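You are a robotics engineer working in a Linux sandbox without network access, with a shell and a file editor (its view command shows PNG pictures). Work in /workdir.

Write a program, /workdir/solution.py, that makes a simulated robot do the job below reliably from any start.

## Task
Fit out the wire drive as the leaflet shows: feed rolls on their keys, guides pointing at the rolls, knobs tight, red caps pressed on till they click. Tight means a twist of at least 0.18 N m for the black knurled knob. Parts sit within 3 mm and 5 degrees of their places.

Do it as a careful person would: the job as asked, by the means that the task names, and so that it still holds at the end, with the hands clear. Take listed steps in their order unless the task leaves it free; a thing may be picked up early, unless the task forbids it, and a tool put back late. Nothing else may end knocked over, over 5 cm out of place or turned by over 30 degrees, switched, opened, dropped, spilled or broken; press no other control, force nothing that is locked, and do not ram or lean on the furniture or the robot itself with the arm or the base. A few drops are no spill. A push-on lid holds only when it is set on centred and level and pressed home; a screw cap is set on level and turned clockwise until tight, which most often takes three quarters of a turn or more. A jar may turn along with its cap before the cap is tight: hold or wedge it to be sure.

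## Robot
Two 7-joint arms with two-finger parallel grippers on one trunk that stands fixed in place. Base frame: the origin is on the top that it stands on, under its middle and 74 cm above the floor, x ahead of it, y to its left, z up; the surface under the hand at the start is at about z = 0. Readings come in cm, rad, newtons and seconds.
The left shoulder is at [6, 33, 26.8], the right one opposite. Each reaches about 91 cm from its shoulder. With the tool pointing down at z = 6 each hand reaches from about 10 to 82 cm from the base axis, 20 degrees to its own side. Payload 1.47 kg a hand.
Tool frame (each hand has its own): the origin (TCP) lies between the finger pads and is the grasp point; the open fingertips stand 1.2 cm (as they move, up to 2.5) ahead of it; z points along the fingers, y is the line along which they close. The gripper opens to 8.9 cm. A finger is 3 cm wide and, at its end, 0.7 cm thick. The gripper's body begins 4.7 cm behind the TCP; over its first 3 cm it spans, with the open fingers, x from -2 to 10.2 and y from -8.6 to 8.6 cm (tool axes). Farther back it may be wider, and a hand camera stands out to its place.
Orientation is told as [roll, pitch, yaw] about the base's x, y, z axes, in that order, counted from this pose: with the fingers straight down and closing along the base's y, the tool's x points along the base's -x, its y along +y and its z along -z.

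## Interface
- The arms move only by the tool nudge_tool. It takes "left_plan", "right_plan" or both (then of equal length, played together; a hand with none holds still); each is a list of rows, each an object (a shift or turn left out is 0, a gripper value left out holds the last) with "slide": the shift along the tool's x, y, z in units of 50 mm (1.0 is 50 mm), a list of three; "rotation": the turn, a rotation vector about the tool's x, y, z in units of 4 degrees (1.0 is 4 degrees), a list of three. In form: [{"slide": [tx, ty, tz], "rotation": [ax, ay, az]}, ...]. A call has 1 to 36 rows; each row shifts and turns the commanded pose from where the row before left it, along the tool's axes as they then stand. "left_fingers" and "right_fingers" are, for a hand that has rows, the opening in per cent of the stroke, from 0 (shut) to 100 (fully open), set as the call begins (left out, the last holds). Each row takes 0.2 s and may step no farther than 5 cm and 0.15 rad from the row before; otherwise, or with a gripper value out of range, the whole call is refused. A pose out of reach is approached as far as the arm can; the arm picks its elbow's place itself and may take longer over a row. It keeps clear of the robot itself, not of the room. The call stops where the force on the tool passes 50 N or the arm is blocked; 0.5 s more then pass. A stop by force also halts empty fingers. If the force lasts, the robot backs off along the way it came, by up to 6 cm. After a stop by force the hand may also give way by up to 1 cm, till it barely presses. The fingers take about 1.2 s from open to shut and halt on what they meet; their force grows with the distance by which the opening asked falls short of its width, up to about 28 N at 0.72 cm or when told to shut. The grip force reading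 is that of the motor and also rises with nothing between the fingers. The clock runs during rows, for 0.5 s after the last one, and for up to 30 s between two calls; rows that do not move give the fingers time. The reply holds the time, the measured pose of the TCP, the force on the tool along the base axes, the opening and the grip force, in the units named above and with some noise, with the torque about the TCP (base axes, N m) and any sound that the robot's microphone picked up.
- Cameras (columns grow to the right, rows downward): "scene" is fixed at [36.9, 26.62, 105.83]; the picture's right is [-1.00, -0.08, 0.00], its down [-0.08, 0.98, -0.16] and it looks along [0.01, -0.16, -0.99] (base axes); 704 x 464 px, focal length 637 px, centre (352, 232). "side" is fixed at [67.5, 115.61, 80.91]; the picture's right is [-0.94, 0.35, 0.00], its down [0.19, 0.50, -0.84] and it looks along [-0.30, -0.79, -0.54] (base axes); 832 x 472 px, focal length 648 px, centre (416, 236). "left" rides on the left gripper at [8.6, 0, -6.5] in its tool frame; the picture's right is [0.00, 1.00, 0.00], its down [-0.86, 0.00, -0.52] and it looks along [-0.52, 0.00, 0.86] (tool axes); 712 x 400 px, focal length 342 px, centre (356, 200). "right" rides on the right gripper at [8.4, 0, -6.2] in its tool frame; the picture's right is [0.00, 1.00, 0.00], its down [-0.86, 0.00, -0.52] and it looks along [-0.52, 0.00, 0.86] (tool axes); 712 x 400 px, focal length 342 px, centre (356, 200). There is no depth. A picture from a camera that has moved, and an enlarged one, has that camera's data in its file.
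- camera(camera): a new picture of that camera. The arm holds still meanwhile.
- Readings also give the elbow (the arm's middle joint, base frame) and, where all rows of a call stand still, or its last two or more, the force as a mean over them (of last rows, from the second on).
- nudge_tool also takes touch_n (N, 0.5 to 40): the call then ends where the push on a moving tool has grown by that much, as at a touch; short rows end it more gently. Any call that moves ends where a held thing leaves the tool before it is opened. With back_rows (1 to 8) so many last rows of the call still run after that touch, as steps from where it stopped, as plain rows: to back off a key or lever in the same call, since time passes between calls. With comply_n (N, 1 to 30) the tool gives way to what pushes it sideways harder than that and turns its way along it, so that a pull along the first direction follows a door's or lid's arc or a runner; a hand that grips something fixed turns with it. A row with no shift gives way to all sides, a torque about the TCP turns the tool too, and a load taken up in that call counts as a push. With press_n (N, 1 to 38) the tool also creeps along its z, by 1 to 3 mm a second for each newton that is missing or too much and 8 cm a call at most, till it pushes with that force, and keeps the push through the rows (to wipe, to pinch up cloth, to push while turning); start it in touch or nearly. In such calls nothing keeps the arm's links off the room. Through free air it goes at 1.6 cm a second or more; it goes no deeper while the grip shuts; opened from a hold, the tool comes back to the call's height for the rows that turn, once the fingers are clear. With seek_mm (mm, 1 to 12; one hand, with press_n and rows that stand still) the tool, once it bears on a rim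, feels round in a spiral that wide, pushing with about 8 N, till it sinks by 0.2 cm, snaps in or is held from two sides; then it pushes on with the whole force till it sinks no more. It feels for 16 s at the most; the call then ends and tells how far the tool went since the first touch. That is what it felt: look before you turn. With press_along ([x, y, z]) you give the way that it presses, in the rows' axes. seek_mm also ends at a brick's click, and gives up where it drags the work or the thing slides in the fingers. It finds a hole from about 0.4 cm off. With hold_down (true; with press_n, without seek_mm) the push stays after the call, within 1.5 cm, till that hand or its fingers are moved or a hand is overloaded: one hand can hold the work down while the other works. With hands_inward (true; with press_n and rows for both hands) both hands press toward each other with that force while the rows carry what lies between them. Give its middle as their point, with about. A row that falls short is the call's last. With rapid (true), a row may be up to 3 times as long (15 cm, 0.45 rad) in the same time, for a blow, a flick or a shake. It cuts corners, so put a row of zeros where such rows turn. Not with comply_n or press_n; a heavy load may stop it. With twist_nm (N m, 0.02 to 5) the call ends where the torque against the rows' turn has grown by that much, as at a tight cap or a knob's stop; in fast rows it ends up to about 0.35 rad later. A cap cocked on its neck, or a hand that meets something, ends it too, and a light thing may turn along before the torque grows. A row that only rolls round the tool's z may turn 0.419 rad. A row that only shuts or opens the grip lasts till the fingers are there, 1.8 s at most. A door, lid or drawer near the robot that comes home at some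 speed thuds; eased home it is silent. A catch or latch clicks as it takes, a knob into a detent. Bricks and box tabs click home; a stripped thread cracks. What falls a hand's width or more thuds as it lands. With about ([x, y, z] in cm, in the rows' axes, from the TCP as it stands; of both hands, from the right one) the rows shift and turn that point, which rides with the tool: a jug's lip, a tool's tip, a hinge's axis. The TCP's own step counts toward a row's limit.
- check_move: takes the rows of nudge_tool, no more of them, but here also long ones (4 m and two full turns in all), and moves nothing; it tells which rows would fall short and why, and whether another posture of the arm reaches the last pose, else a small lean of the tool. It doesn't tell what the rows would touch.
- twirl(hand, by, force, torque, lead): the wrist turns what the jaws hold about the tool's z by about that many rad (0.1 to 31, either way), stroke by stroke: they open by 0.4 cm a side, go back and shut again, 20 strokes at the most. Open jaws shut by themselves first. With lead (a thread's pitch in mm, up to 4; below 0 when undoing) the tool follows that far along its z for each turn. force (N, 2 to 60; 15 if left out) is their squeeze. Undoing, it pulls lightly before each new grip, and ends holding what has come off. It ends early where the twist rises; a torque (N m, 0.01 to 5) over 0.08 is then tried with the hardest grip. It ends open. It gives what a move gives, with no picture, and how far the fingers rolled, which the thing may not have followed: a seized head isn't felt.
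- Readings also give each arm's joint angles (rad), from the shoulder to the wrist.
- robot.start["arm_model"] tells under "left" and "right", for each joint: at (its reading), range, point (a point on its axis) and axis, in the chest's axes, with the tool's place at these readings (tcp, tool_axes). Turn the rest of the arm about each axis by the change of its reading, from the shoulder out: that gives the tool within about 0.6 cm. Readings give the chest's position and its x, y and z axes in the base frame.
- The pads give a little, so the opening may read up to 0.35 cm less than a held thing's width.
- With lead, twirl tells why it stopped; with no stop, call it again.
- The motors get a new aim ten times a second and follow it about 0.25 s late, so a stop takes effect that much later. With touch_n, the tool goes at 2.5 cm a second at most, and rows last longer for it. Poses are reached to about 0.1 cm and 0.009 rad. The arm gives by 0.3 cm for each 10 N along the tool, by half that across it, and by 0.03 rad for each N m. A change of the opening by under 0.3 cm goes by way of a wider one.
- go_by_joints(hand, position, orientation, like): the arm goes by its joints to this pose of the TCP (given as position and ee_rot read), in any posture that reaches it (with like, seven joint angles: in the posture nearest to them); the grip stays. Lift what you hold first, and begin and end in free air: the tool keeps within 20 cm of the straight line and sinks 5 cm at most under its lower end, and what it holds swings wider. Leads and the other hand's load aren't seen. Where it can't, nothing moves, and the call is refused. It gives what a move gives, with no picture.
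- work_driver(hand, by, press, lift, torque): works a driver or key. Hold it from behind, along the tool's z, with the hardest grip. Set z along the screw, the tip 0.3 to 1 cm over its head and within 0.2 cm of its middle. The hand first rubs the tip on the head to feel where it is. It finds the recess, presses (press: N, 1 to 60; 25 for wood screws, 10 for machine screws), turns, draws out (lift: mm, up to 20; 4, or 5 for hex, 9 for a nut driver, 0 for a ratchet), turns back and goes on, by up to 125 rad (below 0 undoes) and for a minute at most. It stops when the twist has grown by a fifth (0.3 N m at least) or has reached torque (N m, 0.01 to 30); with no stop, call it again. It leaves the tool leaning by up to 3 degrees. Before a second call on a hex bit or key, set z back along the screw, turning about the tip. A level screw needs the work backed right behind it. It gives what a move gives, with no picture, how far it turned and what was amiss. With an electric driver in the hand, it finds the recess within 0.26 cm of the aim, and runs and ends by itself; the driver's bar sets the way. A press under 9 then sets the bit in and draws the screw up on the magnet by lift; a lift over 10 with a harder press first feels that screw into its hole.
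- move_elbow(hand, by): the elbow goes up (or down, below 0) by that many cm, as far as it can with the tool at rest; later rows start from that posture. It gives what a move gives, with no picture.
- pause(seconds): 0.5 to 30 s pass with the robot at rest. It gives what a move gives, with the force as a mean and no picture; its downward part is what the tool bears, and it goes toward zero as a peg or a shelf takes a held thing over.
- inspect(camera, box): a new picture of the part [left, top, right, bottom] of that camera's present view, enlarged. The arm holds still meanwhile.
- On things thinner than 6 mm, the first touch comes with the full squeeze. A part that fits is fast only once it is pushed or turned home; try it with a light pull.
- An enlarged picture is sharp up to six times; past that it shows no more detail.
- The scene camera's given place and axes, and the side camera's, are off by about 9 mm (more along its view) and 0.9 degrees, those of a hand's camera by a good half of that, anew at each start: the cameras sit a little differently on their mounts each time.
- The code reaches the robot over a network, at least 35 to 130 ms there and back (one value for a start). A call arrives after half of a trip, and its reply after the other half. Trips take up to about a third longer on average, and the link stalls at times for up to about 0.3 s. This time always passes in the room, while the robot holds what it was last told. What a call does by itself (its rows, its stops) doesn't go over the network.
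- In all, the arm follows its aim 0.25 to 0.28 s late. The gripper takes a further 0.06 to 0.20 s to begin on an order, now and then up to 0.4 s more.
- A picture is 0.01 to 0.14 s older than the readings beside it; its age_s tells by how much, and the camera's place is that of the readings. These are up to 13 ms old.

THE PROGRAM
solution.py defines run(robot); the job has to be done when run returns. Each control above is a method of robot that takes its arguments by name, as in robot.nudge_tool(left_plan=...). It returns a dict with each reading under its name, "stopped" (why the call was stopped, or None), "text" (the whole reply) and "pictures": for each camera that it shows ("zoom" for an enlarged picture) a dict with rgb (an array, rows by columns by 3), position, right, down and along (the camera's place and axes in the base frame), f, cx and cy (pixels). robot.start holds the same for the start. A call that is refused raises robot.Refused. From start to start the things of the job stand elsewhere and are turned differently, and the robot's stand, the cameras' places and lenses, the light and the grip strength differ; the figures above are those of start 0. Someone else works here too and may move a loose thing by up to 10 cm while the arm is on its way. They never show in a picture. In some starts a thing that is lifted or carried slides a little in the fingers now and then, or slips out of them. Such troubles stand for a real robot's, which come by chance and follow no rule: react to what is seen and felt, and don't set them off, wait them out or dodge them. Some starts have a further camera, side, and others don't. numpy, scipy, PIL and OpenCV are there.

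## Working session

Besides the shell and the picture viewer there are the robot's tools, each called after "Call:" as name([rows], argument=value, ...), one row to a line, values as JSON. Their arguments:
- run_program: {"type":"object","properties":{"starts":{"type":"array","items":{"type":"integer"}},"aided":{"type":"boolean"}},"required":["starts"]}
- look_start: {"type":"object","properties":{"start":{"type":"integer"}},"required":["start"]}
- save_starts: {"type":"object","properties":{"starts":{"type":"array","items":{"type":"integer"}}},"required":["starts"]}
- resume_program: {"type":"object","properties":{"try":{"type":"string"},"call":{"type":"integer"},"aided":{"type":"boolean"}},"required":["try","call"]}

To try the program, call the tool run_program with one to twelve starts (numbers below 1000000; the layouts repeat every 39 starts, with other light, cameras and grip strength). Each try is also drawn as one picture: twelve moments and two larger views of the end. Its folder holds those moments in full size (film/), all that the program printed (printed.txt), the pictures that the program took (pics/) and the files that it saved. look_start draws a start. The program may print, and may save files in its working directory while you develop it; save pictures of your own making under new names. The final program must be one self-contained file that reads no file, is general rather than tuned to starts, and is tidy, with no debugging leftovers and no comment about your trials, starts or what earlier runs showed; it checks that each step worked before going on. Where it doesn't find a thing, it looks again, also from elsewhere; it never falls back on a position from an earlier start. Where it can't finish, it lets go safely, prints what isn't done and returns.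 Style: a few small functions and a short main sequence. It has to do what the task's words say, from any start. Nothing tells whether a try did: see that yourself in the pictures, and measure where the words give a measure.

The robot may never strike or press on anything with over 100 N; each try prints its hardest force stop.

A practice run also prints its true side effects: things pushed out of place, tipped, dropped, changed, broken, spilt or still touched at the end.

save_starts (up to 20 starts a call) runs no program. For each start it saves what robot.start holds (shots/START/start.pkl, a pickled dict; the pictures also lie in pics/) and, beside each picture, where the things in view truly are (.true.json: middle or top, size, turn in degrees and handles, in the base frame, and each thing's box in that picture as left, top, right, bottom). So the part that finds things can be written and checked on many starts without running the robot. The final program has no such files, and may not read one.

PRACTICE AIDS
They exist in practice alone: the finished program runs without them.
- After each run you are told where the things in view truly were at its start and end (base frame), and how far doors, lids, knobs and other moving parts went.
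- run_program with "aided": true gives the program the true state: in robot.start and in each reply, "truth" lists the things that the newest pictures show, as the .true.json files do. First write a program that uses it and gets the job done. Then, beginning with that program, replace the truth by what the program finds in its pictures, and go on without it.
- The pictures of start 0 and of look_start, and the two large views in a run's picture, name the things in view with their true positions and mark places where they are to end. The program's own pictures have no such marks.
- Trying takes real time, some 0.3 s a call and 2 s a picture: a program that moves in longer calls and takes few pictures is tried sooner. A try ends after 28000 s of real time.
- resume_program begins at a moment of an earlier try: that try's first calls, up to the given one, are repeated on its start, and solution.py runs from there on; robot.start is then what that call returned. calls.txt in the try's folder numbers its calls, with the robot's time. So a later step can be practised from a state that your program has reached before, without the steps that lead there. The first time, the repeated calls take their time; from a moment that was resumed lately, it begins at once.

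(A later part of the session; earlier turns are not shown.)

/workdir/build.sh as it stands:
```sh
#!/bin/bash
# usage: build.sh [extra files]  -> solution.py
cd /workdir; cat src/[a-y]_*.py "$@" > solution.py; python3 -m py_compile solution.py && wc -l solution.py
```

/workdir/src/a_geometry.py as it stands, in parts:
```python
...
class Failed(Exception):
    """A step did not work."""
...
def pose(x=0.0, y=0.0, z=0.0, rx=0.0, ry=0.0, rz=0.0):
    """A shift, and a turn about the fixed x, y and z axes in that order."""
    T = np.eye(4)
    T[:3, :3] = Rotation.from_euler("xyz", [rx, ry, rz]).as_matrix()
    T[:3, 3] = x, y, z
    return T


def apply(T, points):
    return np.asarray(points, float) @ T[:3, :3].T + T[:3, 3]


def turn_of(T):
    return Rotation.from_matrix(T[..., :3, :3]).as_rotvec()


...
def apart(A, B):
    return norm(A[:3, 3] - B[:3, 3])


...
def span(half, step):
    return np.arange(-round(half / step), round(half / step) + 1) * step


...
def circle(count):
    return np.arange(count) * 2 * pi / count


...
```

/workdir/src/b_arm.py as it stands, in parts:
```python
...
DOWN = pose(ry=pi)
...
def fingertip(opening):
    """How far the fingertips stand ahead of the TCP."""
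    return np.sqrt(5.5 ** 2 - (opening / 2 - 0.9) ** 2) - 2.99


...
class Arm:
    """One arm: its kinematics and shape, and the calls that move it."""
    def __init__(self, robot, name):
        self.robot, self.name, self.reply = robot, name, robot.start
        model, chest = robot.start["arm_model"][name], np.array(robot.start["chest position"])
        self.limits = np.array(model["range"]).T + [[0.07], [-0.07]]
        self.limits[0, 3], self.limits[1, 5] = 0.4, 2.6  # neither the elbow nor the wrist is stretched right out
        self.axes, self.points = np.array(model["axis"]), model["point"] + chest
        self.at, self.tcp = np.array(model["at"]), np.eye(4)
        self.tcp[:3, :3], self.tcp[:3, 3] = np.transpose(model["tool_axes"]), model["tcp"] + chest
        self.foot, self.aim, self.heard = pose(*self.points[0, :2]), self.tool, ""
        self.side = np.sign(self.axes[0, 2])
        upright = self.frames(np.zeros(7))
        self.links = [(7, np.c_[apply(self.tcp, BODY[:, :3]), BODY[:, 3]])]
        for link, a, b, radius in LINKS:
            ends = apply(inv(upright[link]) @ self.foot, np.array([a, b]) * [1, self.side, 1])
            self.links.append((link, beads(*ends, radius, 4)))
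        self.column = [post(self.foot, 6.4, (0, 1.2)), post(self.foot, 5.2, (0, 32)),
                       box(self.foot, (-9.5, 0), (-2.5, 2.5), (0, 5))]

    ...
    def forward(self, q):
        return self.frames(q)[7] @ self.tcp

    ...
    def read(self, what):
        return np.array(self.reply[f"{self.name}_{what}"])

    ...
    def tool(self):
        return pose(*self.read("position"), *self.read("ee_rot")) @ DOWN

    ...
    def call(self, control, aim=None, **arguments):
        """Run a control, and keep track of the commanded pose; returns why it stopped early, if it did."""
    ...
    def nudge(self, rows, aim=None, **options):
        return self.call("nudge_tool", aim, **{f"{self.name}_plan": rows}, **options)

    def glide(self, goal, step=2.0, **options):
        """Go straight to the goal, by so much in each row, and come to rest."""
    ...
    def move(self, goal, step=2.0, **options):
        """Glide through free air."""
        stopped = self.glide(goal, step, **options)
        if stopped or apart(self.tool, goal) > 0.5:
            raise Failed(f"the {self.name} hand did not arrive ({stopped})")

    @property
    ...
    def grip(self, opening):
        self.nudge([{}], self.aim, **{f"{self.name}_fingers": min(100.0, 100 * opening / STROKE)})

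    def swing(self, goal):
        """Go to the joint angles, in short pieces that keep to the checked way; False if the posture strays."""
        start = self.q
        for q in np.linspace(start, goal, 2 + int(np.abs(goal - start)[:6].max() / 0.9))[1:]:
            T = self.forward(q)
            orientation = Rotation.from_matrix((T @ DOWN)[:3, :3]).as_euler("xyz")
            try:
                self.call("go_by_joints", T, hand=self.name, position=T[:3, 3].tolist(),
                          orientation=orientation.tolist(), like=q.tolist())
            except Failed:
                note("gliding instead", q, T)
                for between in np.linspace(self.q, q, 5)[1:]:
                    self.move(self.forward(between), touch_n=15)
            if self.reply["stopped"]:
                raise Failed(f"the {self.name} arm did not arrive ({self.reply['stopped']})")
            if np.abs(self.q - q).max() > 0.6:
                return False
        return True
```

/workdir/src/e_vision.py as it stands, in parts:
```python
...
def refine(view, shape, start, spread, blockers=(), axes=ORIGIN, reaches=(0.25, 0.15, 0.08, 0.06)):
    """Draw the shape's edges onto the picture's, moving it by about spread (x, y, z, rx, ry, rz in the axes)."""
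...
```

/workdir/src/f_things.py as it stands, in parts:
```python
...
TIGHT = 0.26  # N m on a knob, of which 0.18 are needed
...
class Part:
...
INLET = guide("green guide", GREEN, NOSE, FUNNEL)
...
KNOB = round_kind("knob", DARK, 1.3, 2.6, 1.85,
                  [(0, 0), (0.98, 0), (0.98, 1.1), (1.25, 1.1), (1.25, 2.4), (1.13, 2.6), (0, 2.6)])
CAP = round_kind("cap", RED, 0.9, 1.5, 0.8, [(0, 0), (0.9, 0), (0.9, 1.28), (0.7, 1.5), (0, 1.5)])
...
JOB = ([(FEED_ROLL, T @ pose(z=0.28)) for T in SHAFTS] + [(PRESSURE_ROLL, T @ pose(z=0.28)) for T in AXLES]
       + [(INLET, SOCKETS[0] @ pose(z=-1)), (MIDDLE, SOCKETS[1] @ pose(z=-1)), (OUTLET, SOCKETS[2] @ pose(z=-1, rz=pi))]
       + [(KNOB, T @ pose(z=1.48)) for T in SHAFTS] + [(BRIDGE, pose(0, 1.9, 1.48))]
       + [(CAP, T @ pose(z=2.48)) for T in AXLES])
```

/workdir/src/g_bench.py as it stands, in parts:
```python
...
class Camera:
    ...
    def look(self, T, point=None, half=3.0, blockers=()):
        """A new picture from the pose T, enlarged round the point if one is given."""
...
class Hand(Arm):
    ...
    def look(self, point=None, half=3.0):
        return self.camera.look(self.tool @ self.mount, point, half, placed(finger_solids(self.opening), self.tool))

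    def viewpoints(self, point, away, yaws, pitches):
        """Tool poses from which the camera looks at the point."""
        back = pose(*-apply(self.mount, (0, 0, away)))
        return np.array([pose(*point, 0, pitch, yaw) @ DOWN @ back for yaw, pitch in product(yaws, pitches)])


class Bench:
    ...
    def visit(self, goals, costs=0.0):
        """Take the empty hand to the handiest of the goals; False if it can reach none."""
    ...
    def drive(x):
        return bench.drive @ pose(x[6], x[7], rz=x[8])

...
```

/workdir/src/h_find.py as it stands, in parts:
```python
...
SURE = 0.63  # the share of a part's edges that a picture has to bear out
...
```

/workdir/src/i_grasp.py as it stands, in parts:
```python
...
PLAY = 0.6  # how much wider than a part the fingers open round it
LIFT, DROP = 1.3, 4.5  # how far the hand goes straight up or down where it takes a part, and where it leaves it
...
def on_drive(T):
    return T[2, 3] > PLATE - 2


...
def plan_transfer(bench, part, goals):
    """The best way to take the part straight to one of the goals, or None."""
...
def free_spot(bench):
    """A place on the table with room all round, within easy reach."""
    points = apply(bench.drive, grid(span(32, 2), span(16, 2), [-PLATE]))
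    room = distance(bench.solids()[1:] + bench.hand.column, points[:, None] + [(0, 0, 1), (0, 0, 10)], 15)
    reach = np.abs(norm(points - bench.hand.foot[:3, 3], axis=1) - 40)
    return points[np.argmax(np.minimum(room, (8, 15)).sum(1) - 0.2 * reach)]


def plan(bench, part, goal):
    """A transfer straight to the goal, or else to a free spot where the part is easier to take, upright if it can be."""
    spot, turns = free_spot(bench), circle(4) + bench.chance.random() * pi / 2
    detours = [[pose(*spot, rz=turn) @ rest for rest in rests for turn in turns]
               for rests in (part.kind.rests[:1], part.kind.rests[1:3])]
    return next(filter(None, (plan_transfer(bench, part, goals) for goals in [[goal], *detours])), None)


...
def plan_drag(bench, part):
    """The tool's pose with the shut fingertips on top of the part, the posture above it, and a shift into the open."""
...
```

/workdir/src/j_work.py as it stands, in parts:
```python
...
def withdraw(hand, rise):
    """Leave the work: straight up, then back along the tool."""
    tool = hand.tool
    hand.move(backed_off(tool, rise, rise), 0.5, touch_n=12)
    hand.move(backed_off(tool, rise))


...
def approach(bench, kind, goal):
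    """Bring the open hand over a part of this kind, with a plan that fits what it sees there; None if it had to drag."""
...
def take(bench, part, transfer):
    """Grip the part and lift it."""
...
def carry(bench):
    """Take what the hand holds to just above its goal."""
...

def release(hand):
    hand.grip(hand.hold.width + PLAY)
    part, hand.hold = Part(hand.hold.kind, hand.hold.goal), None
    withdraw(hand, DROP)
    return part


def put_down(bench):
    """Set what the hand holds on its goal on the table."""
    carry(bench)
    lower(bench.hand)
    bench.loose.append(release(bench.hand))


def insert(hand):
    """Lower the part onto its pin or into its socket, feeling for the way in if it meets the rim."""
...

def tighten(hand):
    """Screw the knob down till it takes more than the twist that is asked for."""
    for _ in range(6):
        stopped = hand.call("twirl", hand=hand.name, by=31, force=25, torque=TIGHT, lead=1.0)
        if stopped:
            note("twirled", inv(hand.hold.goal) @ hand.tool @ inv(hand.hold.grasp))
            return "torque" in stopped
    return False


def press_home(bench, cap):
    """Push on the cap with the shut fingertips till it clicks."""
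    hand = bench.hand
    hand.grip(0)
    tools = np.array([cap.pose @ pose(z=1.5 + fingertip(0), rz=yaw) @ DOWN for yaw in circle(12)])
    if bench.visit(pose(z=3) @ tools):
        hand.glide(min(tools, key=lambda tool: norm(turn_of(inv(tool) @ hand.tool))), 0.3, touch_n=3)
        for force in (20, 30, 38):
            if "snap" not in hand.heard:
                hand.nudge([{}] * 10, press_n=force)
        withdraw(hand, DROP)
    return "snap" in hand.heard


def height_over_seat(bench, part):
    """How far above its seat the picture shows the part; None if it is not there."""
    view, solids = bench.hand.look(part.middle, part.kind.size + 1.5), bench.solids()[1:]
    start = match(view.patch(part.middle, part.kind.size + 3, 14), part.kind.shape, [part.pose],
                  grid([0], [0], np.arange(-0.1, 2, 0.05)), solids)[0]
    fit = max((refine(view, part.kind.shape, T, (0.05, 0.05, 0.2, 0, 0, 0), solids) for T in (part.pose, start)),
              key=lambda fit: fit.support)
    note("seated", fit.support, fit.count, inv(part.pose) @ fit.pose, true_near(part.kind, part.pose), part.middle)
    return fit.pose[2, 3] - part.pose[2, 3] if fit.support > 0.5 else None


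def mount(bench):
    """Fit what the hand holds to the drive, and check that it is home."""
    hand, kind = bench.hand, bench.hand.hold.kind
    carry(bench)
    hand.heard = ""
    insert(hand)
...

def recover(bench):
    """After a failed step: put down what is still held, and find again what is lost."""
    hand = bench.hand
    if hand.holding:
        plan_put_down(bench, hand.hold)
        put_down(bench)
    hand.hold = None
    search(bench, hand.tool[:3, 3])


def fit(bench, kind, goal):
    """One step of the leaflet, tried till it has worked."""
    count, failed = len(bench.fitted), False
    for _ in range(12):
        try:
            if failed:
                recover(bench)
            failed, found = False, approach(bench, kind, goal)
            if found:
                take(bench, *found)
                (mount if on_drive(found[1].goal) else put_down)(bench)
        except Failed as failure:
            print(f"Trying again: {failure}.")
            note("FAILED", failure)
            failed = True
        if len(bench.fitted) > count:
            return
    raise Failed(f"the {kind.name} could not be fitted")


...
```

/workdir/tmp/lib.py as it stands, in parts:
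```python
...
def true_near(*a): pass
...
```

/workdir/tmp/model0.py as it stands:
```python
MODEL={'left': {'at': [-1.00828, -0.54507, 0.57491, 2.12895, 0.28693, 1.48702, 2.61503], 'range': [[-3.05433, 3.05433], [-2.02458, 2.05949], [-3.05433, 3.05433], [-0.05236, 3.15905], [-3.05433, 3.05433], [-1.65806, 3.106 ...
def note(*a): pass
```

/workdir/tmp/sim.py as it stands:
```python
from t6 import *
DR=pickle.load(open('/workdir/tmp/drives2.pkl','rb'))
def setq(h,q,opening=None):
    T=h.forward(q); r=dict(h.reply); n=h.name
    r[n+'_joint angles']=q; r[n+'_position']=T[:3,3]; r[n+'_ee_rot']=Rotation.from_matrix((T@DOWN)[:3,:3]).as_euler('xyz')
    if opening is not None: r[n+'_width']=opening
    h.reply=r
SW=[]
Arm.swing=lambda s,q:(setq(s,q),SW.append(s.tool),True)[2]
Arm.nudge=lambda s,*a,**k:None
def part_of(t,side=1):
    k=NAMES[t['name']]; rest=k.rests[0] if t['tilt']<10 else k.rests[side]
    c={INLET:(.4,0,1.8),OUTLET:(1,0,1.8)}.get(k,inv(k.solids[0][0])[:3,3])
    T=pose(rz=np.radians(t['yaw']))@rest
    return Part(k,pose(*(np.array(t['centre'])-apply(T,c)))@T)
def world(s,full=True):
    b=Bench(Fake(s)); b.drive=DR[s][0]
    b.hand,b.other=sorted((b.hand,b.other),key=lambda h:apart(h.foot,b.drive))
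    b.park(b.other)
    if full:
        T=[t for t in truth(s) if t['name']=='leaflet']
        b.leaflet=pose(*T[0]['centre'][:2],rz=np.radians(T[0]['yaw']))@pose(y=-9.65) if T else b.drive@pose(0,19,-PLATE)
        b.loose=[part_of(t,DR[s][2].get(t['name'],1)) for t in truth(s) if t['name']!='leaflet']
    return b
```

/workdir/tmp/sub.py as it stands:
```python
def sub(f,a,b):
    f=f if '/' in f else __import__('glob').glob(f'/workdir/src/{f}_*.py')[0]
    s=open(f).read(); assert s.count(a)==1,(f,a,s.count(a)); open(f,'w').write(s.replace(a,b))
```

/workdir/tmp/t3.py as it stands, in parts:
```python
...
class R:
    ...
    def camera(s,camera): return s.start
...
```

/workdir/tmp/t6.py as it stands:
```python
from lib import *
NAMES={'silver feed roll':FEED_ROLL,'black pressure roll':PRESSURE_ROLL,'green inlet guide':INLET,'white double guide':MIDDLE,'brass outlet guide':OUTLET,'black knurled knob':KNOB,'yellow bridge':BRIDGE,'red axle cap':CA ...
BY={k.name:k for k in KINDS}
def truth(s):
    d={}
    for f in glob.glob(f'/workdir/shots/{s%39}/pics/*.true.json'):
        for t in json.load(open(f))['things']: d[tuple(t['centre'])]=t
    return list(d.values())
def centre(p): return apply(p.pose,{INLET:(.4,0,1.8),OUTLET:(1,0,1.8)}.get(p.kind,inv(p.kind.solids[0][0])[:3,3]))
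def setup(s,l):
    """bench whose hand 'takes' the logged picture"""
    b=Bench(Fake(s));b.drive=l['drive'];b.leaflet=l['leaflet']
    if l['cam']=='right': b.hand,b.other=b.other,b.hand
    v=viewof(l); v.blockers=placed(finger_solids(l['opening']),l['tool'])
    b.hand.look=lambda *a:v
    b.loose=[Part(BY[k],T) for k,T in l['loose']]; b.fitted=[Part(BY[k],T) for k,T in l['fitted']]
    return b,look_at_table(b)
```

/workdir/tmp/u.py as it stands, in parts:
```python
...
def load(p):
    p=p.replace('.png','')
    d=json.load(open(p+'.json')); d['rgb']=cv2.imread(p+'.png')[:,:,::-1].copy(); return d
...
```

View /workdir/runs/015_start3/film.png

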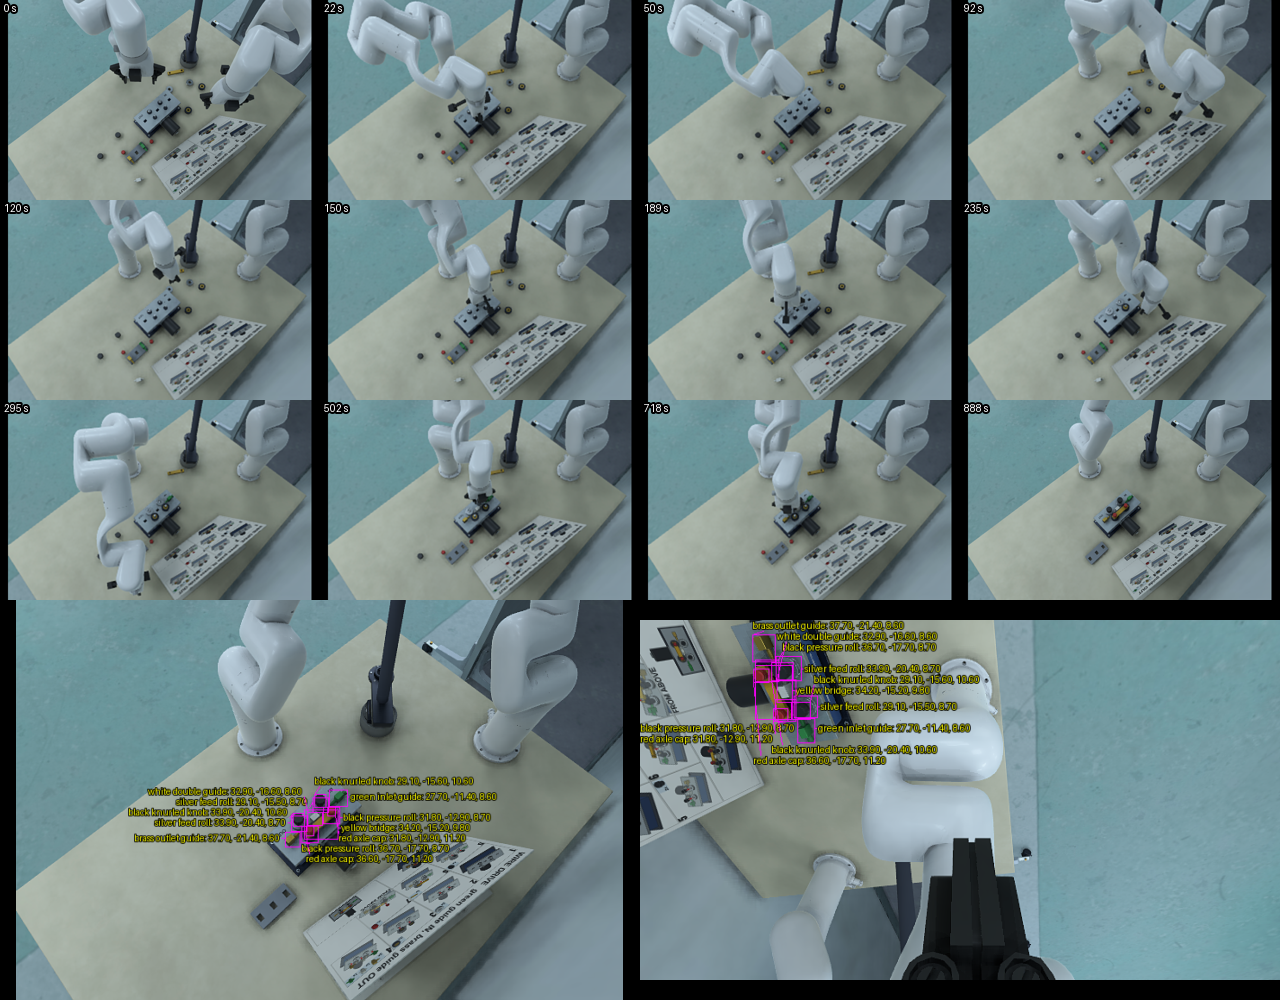

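```bash
cd /workdir; for r in 0 1 3; do grep -h "snap\|press_n\|# lowered\|=====" runs/015_start$r/trace.txt | sed -n '/===== 10/,$p' | cut -c1-150 | sed 's/  */ /g' | head -14; echo; done
cat > tmp/ex7.py <<'E'

def run(robot):
    if 'arm_model' not in robot.start: robot.start['arm_model']=MODEL
    h=Arm(robot,'right'); T=h.tool
    def say(t):
        print(t,h.tool[:3,3].round(2),h.read('force'),h.opening,h.heard,str(h.reply['stopped'])[:50]); h.heard=''
    def truth():
        print([t['centre'] for t in robot.camera(camera='right')['truth'] if 'cap' in t['name']])
    h.grip(0); h.glide(pose(z=1)@h.tool,0.1,touch_n=4); say('pull'); h.nudge([{}]*4); say('still'); truth()
    h.grip(2.4); h.move(pose(z=4)@T); h.grip(0); h.glide(pose(z=0.5)@T,0.3,touch_n=3); say('touch')
    for f in (10,20,35):
        h.nudge([{}]*10,press_n=f); say(f); truth()
    h.glide(pose(z=5)@h.tool); say('off'); truth()
E
python3 - <<'E'
import pickle,json
st=pickle.load(open('/workdir/shots/3/start.pkl','rb'))
open('/workdir/tmp/model0.py','w').write('\nMODEL='+repr(json.loads(json.dumps(st['arm_model'],default=lambda a:a.tolist())))+'\ndef note(*a): pass\n')
E
./build.sh tmp/model0.py tmp/ex7.py
```

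```text
 # ===== 10 cap
 # lowered [ 0.031 -0.04 0.18 -0.122 -0.122 0.091]
486 nudge {'left_fingers': 26.97} 1148.5 [36.65, 17.69, 13.22] [-0.003, 0.0, 1.831] [0.0, 0.0, -0.5] 2.4 {'heard': 'snap'}
 # ===== 11 cap
 # lowered [ 0.042 -0.009 0.16 0.057 0.099 -0.138]
519 nudge {'press_n': 20} 1198.8 [31.87, 12.96, 14.24] [0.0, 0.0, 1.829] [-5.6, 6.9, 20.1] 0.0 {'heard': 'snap'}

 # ===== 10 cap
 # lowered [-0.014 -0.018 0.18 0.229 0.115 -0.074]
341 nudge {'press_n': 20} 917.6 [31.97, -12.83, 14.24] [0.0, -0.002, -2.878] [-6.6, -4.0, 19.9] 0.01 {'heard': 'snap'}
 # lowered [ 0.021 0.005 1.53 -0.013 -0.206 0.121]
406 nudge {'press_n': 10, 'seek_mm': 3, 'press_along': [0.0, 0.0, 1.0]} 1042.8 [32.17, -12.97, 14.5] [0.009, -0.005, 0.279] [1.0, 2.2, 7.4] 1.79 {'th
 # lowered [-0.059 0.06 -0.117 0.207 0.161 0.106]
 # lowered [ 0.029 0.017 1.54 -0.14 -0.081 -0.051]
484 nudge {'press_n': 10, 'seek_mm': 3, 'press_along': [0.0, -0.0, 1.0]} 1178.8 [31.68, -13.05, 14.52] [0.005, 0.012, -2.375] [2.3, -0.3, 8.3] 1.82 {
 # lowered [-0.045 -0.022 -0.15 -0.166 0.044 -0.103]
 # lowered [ 0.007 0.019 1.53 -0.07 -0.041 0.143]
574 nudge {'press_n': 10, 'seek_mm': 3, 'press_along': [0.0, 0.0, 1.0]} 1342.4 [32.17, -12.99, 14.64] [0.005, 0.011, -1.85] [2.2, -0.1, 8.1] 1.79 {'t
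 # lowered [-0.039 0.007 -0.11 -0.281 -0.162 0.103]
 # lowered [ 0.008 0.003 1.54 -0.066 -0.196 0.258]
657 nudge {'press_n': 10, 'seek_mm': 3, 'press_along': [-0.0, 0.0, 1.0]} 1488.3 [31.63, -13.07, 14.52] [0.009, 0.007, -1.848] [3.1, -0.6, 9.2] 1.8 {'

 # ===== 10 cap
 # lowered [-0.021 0.005 0.18 -0.14 0.081 -0.227]
319 nudge {'right_fingers': 26.97} 831.5 [31.72, -12.9, 13.28] [0.002, -0.002, -2.883] [-0.2, -0.6, 0.5] 2.4 {'heard': 'snap'}
 # ===== 11 cap
 # lowered [-0.02 -0.042 0.16 -0.203 -0.122 -0.169]
344 nudge {'right_fingers': 26.97} 870.4 [36.64, -17.68, 13.28] [0.004, -0.001, -2.882] [-0.3, -0.4, 0.4] 2.38 {'heard': 'snap'}

1520 solution.py
```

Call:
resume_program(try="015_start3", call=319, aided=true)

```text
start 3: the program ran to its end; ended at 847 s after 16 calls; force stops 0; side effects: none; picture: runs/019_start3/film.png
truly, at the start (base frame, cm): silver feed roll middle [14.1, 0.1, 0.6], turned 49.0 degrees; black pressure roll middle [30.1, -1.1, 0.6], turned 65.0 degrees; silver feed roll middle [18.5, -10.8, 0.6], turned 20.0 degrees; black pressure roll middle [16.4, 6.6, 0.6], turned -64.0 degrees; yellow bridge middle [7.6, -7.4, 0.5], turned 104.0 degrees; green inlet guide middle [49.4, -22.7, 2.0], turned 45.0 degrees; white double guide middle [63.7, -23.9, 1.8], turned -75.0 degrees; brass outlet guide middle [55.5, -27.9, 2.0], turned 45.0 degrees; black knurled knob middle [44.0, -35.4, 1.3], turned 51.0 degrees; red axle cap middle [46.5, -19.1, 0.8], turned 21.0 degrees; black knurled knob middle [54.0, -42.5, 1.3], turned -151.0 degrees; red axle cap middle [51.9, -32.2, 0.8], turned 86.0 degrees; leaflet middle [52.7, 3.7, 13.3], turned -53.0 degrees
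truly, at the end (base frame, cm): silver feed roll middle [34.0, -20.3, 8.7], turned -76.0 degrees; black pressure roll middle [36.6, -17.7, 8.7], turned 51.0 degrees; silver feed roll middle [29.1, -15.5, 8.7], turned -134.0 degrees; black pressure roll middle [31.8, -12.9, 8.7], turned -78.0 degrees; yellow bridge middle [7.5, -7.4, 0.5], turned 103.0 degrees; green inlet guide middle [27.7, -11.4, 8.6], turned -45.0 degrees; white double guide middle [32.9, -16.7, 8.6], turned -45.0 degrees; brass outlet guide middle [37.7, -21.4, 8.6], turned 135.0 degrees; black knurled knob middle [29.1, -15.6, 10.6], turned 46.0 degrees; red axle cap middle [31.8, -12.9, 11.1], turned 23.0 degrees; black knurled knob middle [33.9, -20.4, 10.6], turned 161.0 degrees; red axle cap middle [51.9, -32.2, 0.8], turned 86.0 degrees; leaflet middle [52.7, 3.7, 13.3], turned -53.0 degrees
pull [ 31.77 -12.93  14.24] [-0.4 -1.   0.2] 1.8  None
still [ 31.77 -12.93  14.24] [-0.1  0.8  0.8] 1.8  None
[[31.9, -12.9, 12.2], [51.9, -32.2, 0.8]]
touch [ 31.74 -12.91  14.39] [-0.3 -0.3  0.9] 0.0  stopped in row 12 (right hand): the force on the t
10 [ 31.75 -12.85  14.26] [-2.1 -0.8  9.9] 0.0 snap None
[[31.8, -12.9, 11.1], [51.9, -32.2, 0.8]]
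20 [ 31.77 -12.82  14.25] [-6.6 -3.9 19.5] 0.0  None
[[31.8, -12.9, 11.1], [51.9, -32.2, 0.8]]
35 [ 31.78 -12.72  14.24] [-13.4  -7.   35.1] 0.0  None
[[31.8, -12.9, 11.1], [51.9, -32.2, 0.8]]
off [ 31.84 -12.82  17.77] [0.5 0.3 0.2] 0.0  None
[[31.8, -12.9, 11.1], [51.9, -32.2, 0.8]]
```

```bash
cd /workdir; export OMP_NUM_THREADS=1; python3 - <<'E'
import sys; sys.path.insert(0,'tmp')
from sub import sub
sub('b','''        """Glide through free air."""
        stopped = self.glide(goal, step, **options)
        if stopped or apart(self.tool, goal) > 0.5:
            raise Failed(f"the {self.name} hand did not arrive ({stopped})")
''','''        """Glide through free air; a second glide makes up for the arm's give where it comes from pressing."""
        for _ in range(2):
            stopped = self.glide(goal, step, **options)
            if stopped:
                break
            if apart(self.tool, goal) < 0.5:
                return
        raise Failed(f"the {self.name} hand did not arrive ({stopped or 'out of reach'})")
''')
sub('b','''        start = self.q
        for q in np.linspace(start, goal, 2 + int(np.abs(goal - start)[:6].max() / 0.9))[1:]:
            T = self.forward(q)
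            orientation = Rotation.from_matrix((T @ DOWN)[:3, :3]).as_euler("xyz")
            try:
                self.call("go_by_joints", T, hand=self.name, position=T[:3, 3].tolist(),
                          orientation=orientation.tolist(), like=q.tolist())
            except Failed:
                note("gliding instead", q, T)
                for between in np.linspace(self.q, q, 5)[1:]:
                    self.move(self.forward(between), touch_n=15)
            if self.reply["stopped"]:
                raise Failed(f"the {self.name} arm did not arrive ({self.reply['stopped']})")
            if np.abs(self.q - q).max() > 0.6:
                return False
        return True
''','''        stops = np.linspace(self.q, goal, 2 + int(np.abs(goal - self.q)[:6].max() / 0.9))
        return all(self.hop(start, end) for start, end in zip(stops, stops[1:]))

    def hop(self, start, end):
        """One piece of a swing; where it is refused it is halved, and a short one is glided."""
        T = self.forward(end)
        try:
            self.call("go_by_joints", T, hand=self.name, position=T[:3, 3].tolist(), like=end.tolist(),
                      orientation=Rotation.from_matrix((T @ DOWN)[:3, :3]).as_euler("xyz").tolist())
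        except Failed:
            note("halving", start, end, T)
            if np.abs(end - start).max() > 0.15:
                return self.hop(start, (start + end) / 2) and self.hop((start + end) / 2, end)
            self.move(T, touch_n=15)
        if self.reply["stopped"]:
            raise Failed(f"the {self.name} arm did not arrive ({self.reply['stopped']})")
        return np.abs(self.q - end).max() < 0.6
''')
sub('j','''def release(hand):
    hand.grip(hand.hold.width + PLAY)
    part, hand.hold = Part(hand.hold.kind, hand.hold.goal), None
    withdraw(hand, DROP)
    return part
''','''def release(bench):
    """Let go of the part at its goal."""
    hand, hold = bench.hand, bench.hand.hold
    hand.grip(hold.width + PLAY)
    (bench.fitted if on_drive(hold.goal) else bench.loose).append(Part(hold.kind, hold.goal))
    hand.hold = None
    withdraw(hand, DROP)
''')
sub('j','''    bench.loose.append(release(bench.hand))
''','''    release(bench)
''')
s=open('src/j_work.py').read()
a=s.index('def tighten(hand):'); b=s.index('def recover(bench):')
s=s[:a]+'''def tighten(hand):
    """Screw the knob down till it takes more than the twist that is asked for; undo it if it jams on the way."""
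    seat = (hand.hold.goal @ hand.hold.grasp)[2, 3]
    for _ in range(6):
        stopped = hand.call("twirl", hand=hand.name, by=31, force=25, torque=TIGHT, lead=1.0)
        note("twirled", inv(hand.hold.goal) @ hand.tool @ inv(hand.hold.grasp))
        if stopped and "torque" in stopped and hand.tool[2, 3] < seat + 0.2:
            return
    for _ in range(6):
        if hand.call("twirl", hand=hand.name, by=-31, force=40, lead=-1.0):
            break
    hand.grip(0)
    withdraw(hand, DROP)
    raise Failed("the knob did not screw down")


def mount(bench):
    """Set what the hand holds on the drive."""
    hand = bench.hand
    carry(bench)
    hand.heard = ""
    insert(hand)
    if hand.hold.kind is KNOB:
        tighten(hand)
    release(bench)


def press_home(bench, cap):
    """Push on the cap with the shut fingertips; True if it has clicked."""
    hand = bench.hand
    hand.grip(0)
    tools = np.array([cap.pose @ pose(z=1.5 + fingertip(0), rz=yaw) @ DOWN for yaw in circle(12)])
    if not bench.visit(pose(z=3) @ tools):
        raise Failed("the cap is out of reach")
    tool = min(tools, key=lambda tool: norm(turn_of(inv(tool) @ hand.tool)))
    hand.glide(tool, 0.3, touch_n=3)
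    for force in (15, 25, 35):
        hand.nudge([{}] * 10, press_n=force)
        if "snap" in hand.heard:
            break
    height = hand.tool[2, 3] - tool[2, 3]
    note("pressed", height, hand.heard)
    withdraw(hand, DROP)
    return "snap" in hand.heard and abs(height) < 0.3


def seen_home(bench, part):
    """Whether a picture shows the part on its seat; one that leaves a doubt is followed by others from elsewhere."""
    hand, shape, solids = bench.hand, part.kind.shape, bench.solids()[1:]
    for yaw in [None, *circle(3)]:
        if yaw is None or bench.visit(hand.viewpoints(part.middle, 16, yaw + span(0.6, 0.3), (0.1, 0.35))):
            view = hand.look(part.middle, part.kind.size + 1.5)
            fit = refine(view, shape, part.pose, (0.05, 0.05, 0.1, 0, 0, 0), solids)
            note("seated", fit.support, fit.count, inv(part.pose) @ fit.pose, true_near(part.kind, part.pose), part.middle)
            if fit.support > SURE and apart(fit.pose, part.pose) < 0.3:
                return True
    return False


def secure(bench):
    """Check the part that was set on last, and press it home if it is a cap. A knob was checked by its twist."""
    part = bench.fitted[-1]
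    if not (press_home(bench, part) if part.kind is CAP else part.kind is KNOB or seen_home(bench, part)):
        bench.loose.append(bench.fitted.pop())
        raise Failed(f"the {part.kind.name} is not home")


'''+s[b:]
open('src/j_work.py','w').write(s)
sub('j','''            failed, found = False, approach(bench, kind, goal)
            if found:
                take(bench, *found)
                (mount if on_drive(found[1].goal) else put_down)(bench)
        except Failed as failure:
            print(f"Trying again: {failure}.")
            note("FAILED", failure)
            failed = True
        if len(bench.fitted) > count:
            return
''','''            failed, found = False, len(bench.fitted) == count and approach(bench, kind, goal)
            if found:
                take(bench, *found)
                (mount if on_drive(found[1].goal) else put_down)(bench)
            if len(bench.fitted) > count:
                return secure(bench)
        except Failed as failure:
            print(f"Trying again: {failure}.")
            note("FAILED", failure)
            failed = True
''')
E
cat > tmp/t14.py <<'E'
from sim import *
b=world(9); h=b.hand
for kind,seat in JOB[:4]:
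    p=[p for p in b.loose if p.kind is kind][0]; b.loose.remove(p); b.fitted.append(Part(kind,b.drive@seat))
p=[p for p in b.loose if p.kind is INLET][0]; goal=b.drive@JOB[4][1]
print(six(p.pose),six(inv(b.drive)@p.pose),h.foot[:3,3],six(b.drive))
tool,q,shift=plan_drag(b,p); p.pose=pose(*shift)@p.pose
for n in range(4):
    print('spot',free_spot(b),apply(inv(b.drive),free_spot(b)))
    tr=plan(b,p,goal); print(six(p.pose@tr.grasp),six(tr.goal),six(tr.grasp),tr.width)
    b.loose.remove(p); p=Part(INLET,tr.goal); b.loose.append(p)
    if on_drive(tr.goal): break
E
python3 tmp/t14.py
```

```text
[  37.731  -11.862    0.7    -90.      -0.    -124.   ] [ 10.137   6.853  -7.1   -90.      0.    -79.183] [  5.99 -32.99   0.  ] [ 25.71   -9.579   7.8     0.      0.    -44.817]
spot [ 37.133 -43.483  -0.   ] [ 32.  -16.   -7.8]
[ 42.109  -7.718   2.686 180.      0.     56.   ] [  35.617  -42.512    0.7    -90.       0.    -122.673] [   1.1     -1.986    1.8     90.       0.    -180.   ] 3.6
spot [ 44.181 -36.39   -0.   ] [32.  -6.  -7.8]
[  39.271  -44.855    2.678 -180.     -60.206  147.327] [ 20.177  -4.081   6.8     0.      0.    -44.817] [  -0.      -1.978    4.34  -180.      29.794  -90.   ] 2.0
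```

```bash
cd /workdir; export OMP_NUM_THREADS=1; python3 - <<'E'
import sys; sys.path.insert(0,'tmp')
from sub import sub
sub('i','''    spot, turns = free_spot(bench), circle(4) + bench.chance.random() * pi / 2
    detours = [[pose(*spot, rz=turn) @ rest for rest in rests for turn in turns]
               for rests in (part.kind.rests[:1], part.kind.rests[1:3])]
    return next(filter(None, (plan_transfer(bench, part, goals) for goals in [[goal], *detours])), None)
''','''    kind, spot = part.kind, free_spot(bench)
    turned = [pose(*spot, rz=turn) for turn in circle(6) + bench.chance.random()]
    lying = [T @ rest for rest in kind.rests[1:3] for T in turned]
    return (plan_transfer(bench, part, [goal]) or plan_transfer(bench, part, turned) or plan_transfer(
        bench, part, [T for T in lying if plan_transfer(bench, Part(kind, T), [goal])] or lying))
''')
E
time timeout 560 python3 tmp/t11.py 9 28 2 29 33 30
```

```text
9 50 park2 0^63 14^61 0 0 [drag green guide 0 [-2.  7.]]0(green guide)>60/30 0 0 0 0 0 0 0
28 75 park1 0 0 0 0 [drag green guide 0 [ 1. -3.]][drag green guide 0 [-0. -3.]]14(green guide)>60/30 0 0 0 0 0 0 0
29 37 park1 0 0 0 0 0(green guide)>60/30 0 0 0 0 0 0 0
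2 73 park2 0 0 0 0 [drag green guide 0 [5. 0.]][drag green guide 0 [ 4. -2.]]60/30 0^63 0 0 0 0 0 0
30 27 park2 0 0 0 0 0 0 0(brass guide)>60/30 0 0 0 0 0
33 42 park1 0 0 0 0 0(green guide)>60/30 0 0 0 14(knob)>0 0 0 0
real	2m35.135s
user	5m1.989s
sys	0m0.862s
```

```bash
cd /workdir; for d in runs/014_* runs/015_*; do echo $d $(stat -c %y $d/solution.py $d/trace.txt $d/film.png | cut -c12-19) $(ls -tr --time-style=full-iso -l $d/pics | sed -n '2p;$p' | awk '{print $7}' | cut -c1-8); done; ./build.sh tmp/dev.py
```

```text
runs/014_start18 21:59:10 22:04:48 00:00:00 00:00:00 00:00:00
runs/014_start2 21:59:10 22:06:42 00:00:00 00:00:00 00:00:00
runs/014_start30 21:59:31 22:07:26 00:00:00 00:00:00 00:00:00
runs/014_start31 21:59:29 22:04:41 00:00:00 00:00:00 00:00:00
runs/014_start4 21:59:10 22:04:19 00:00:00 00:00:00 00:00:00
runs/014_start9 21:59:10 22:04:23 00:00:00 00:00:00 00:00:00
runs/015_start0 22:27:23 23:12:29 00:00:00 00:00:00 00:00:00
runs/015_start1 22:27:22 23:22:29 00:00:00 00:00:00 00:00:00
runs/015_start3 22:27:23 22:45:52 00:00:00 00:00:00 00:00:00
1580 solution.py
```

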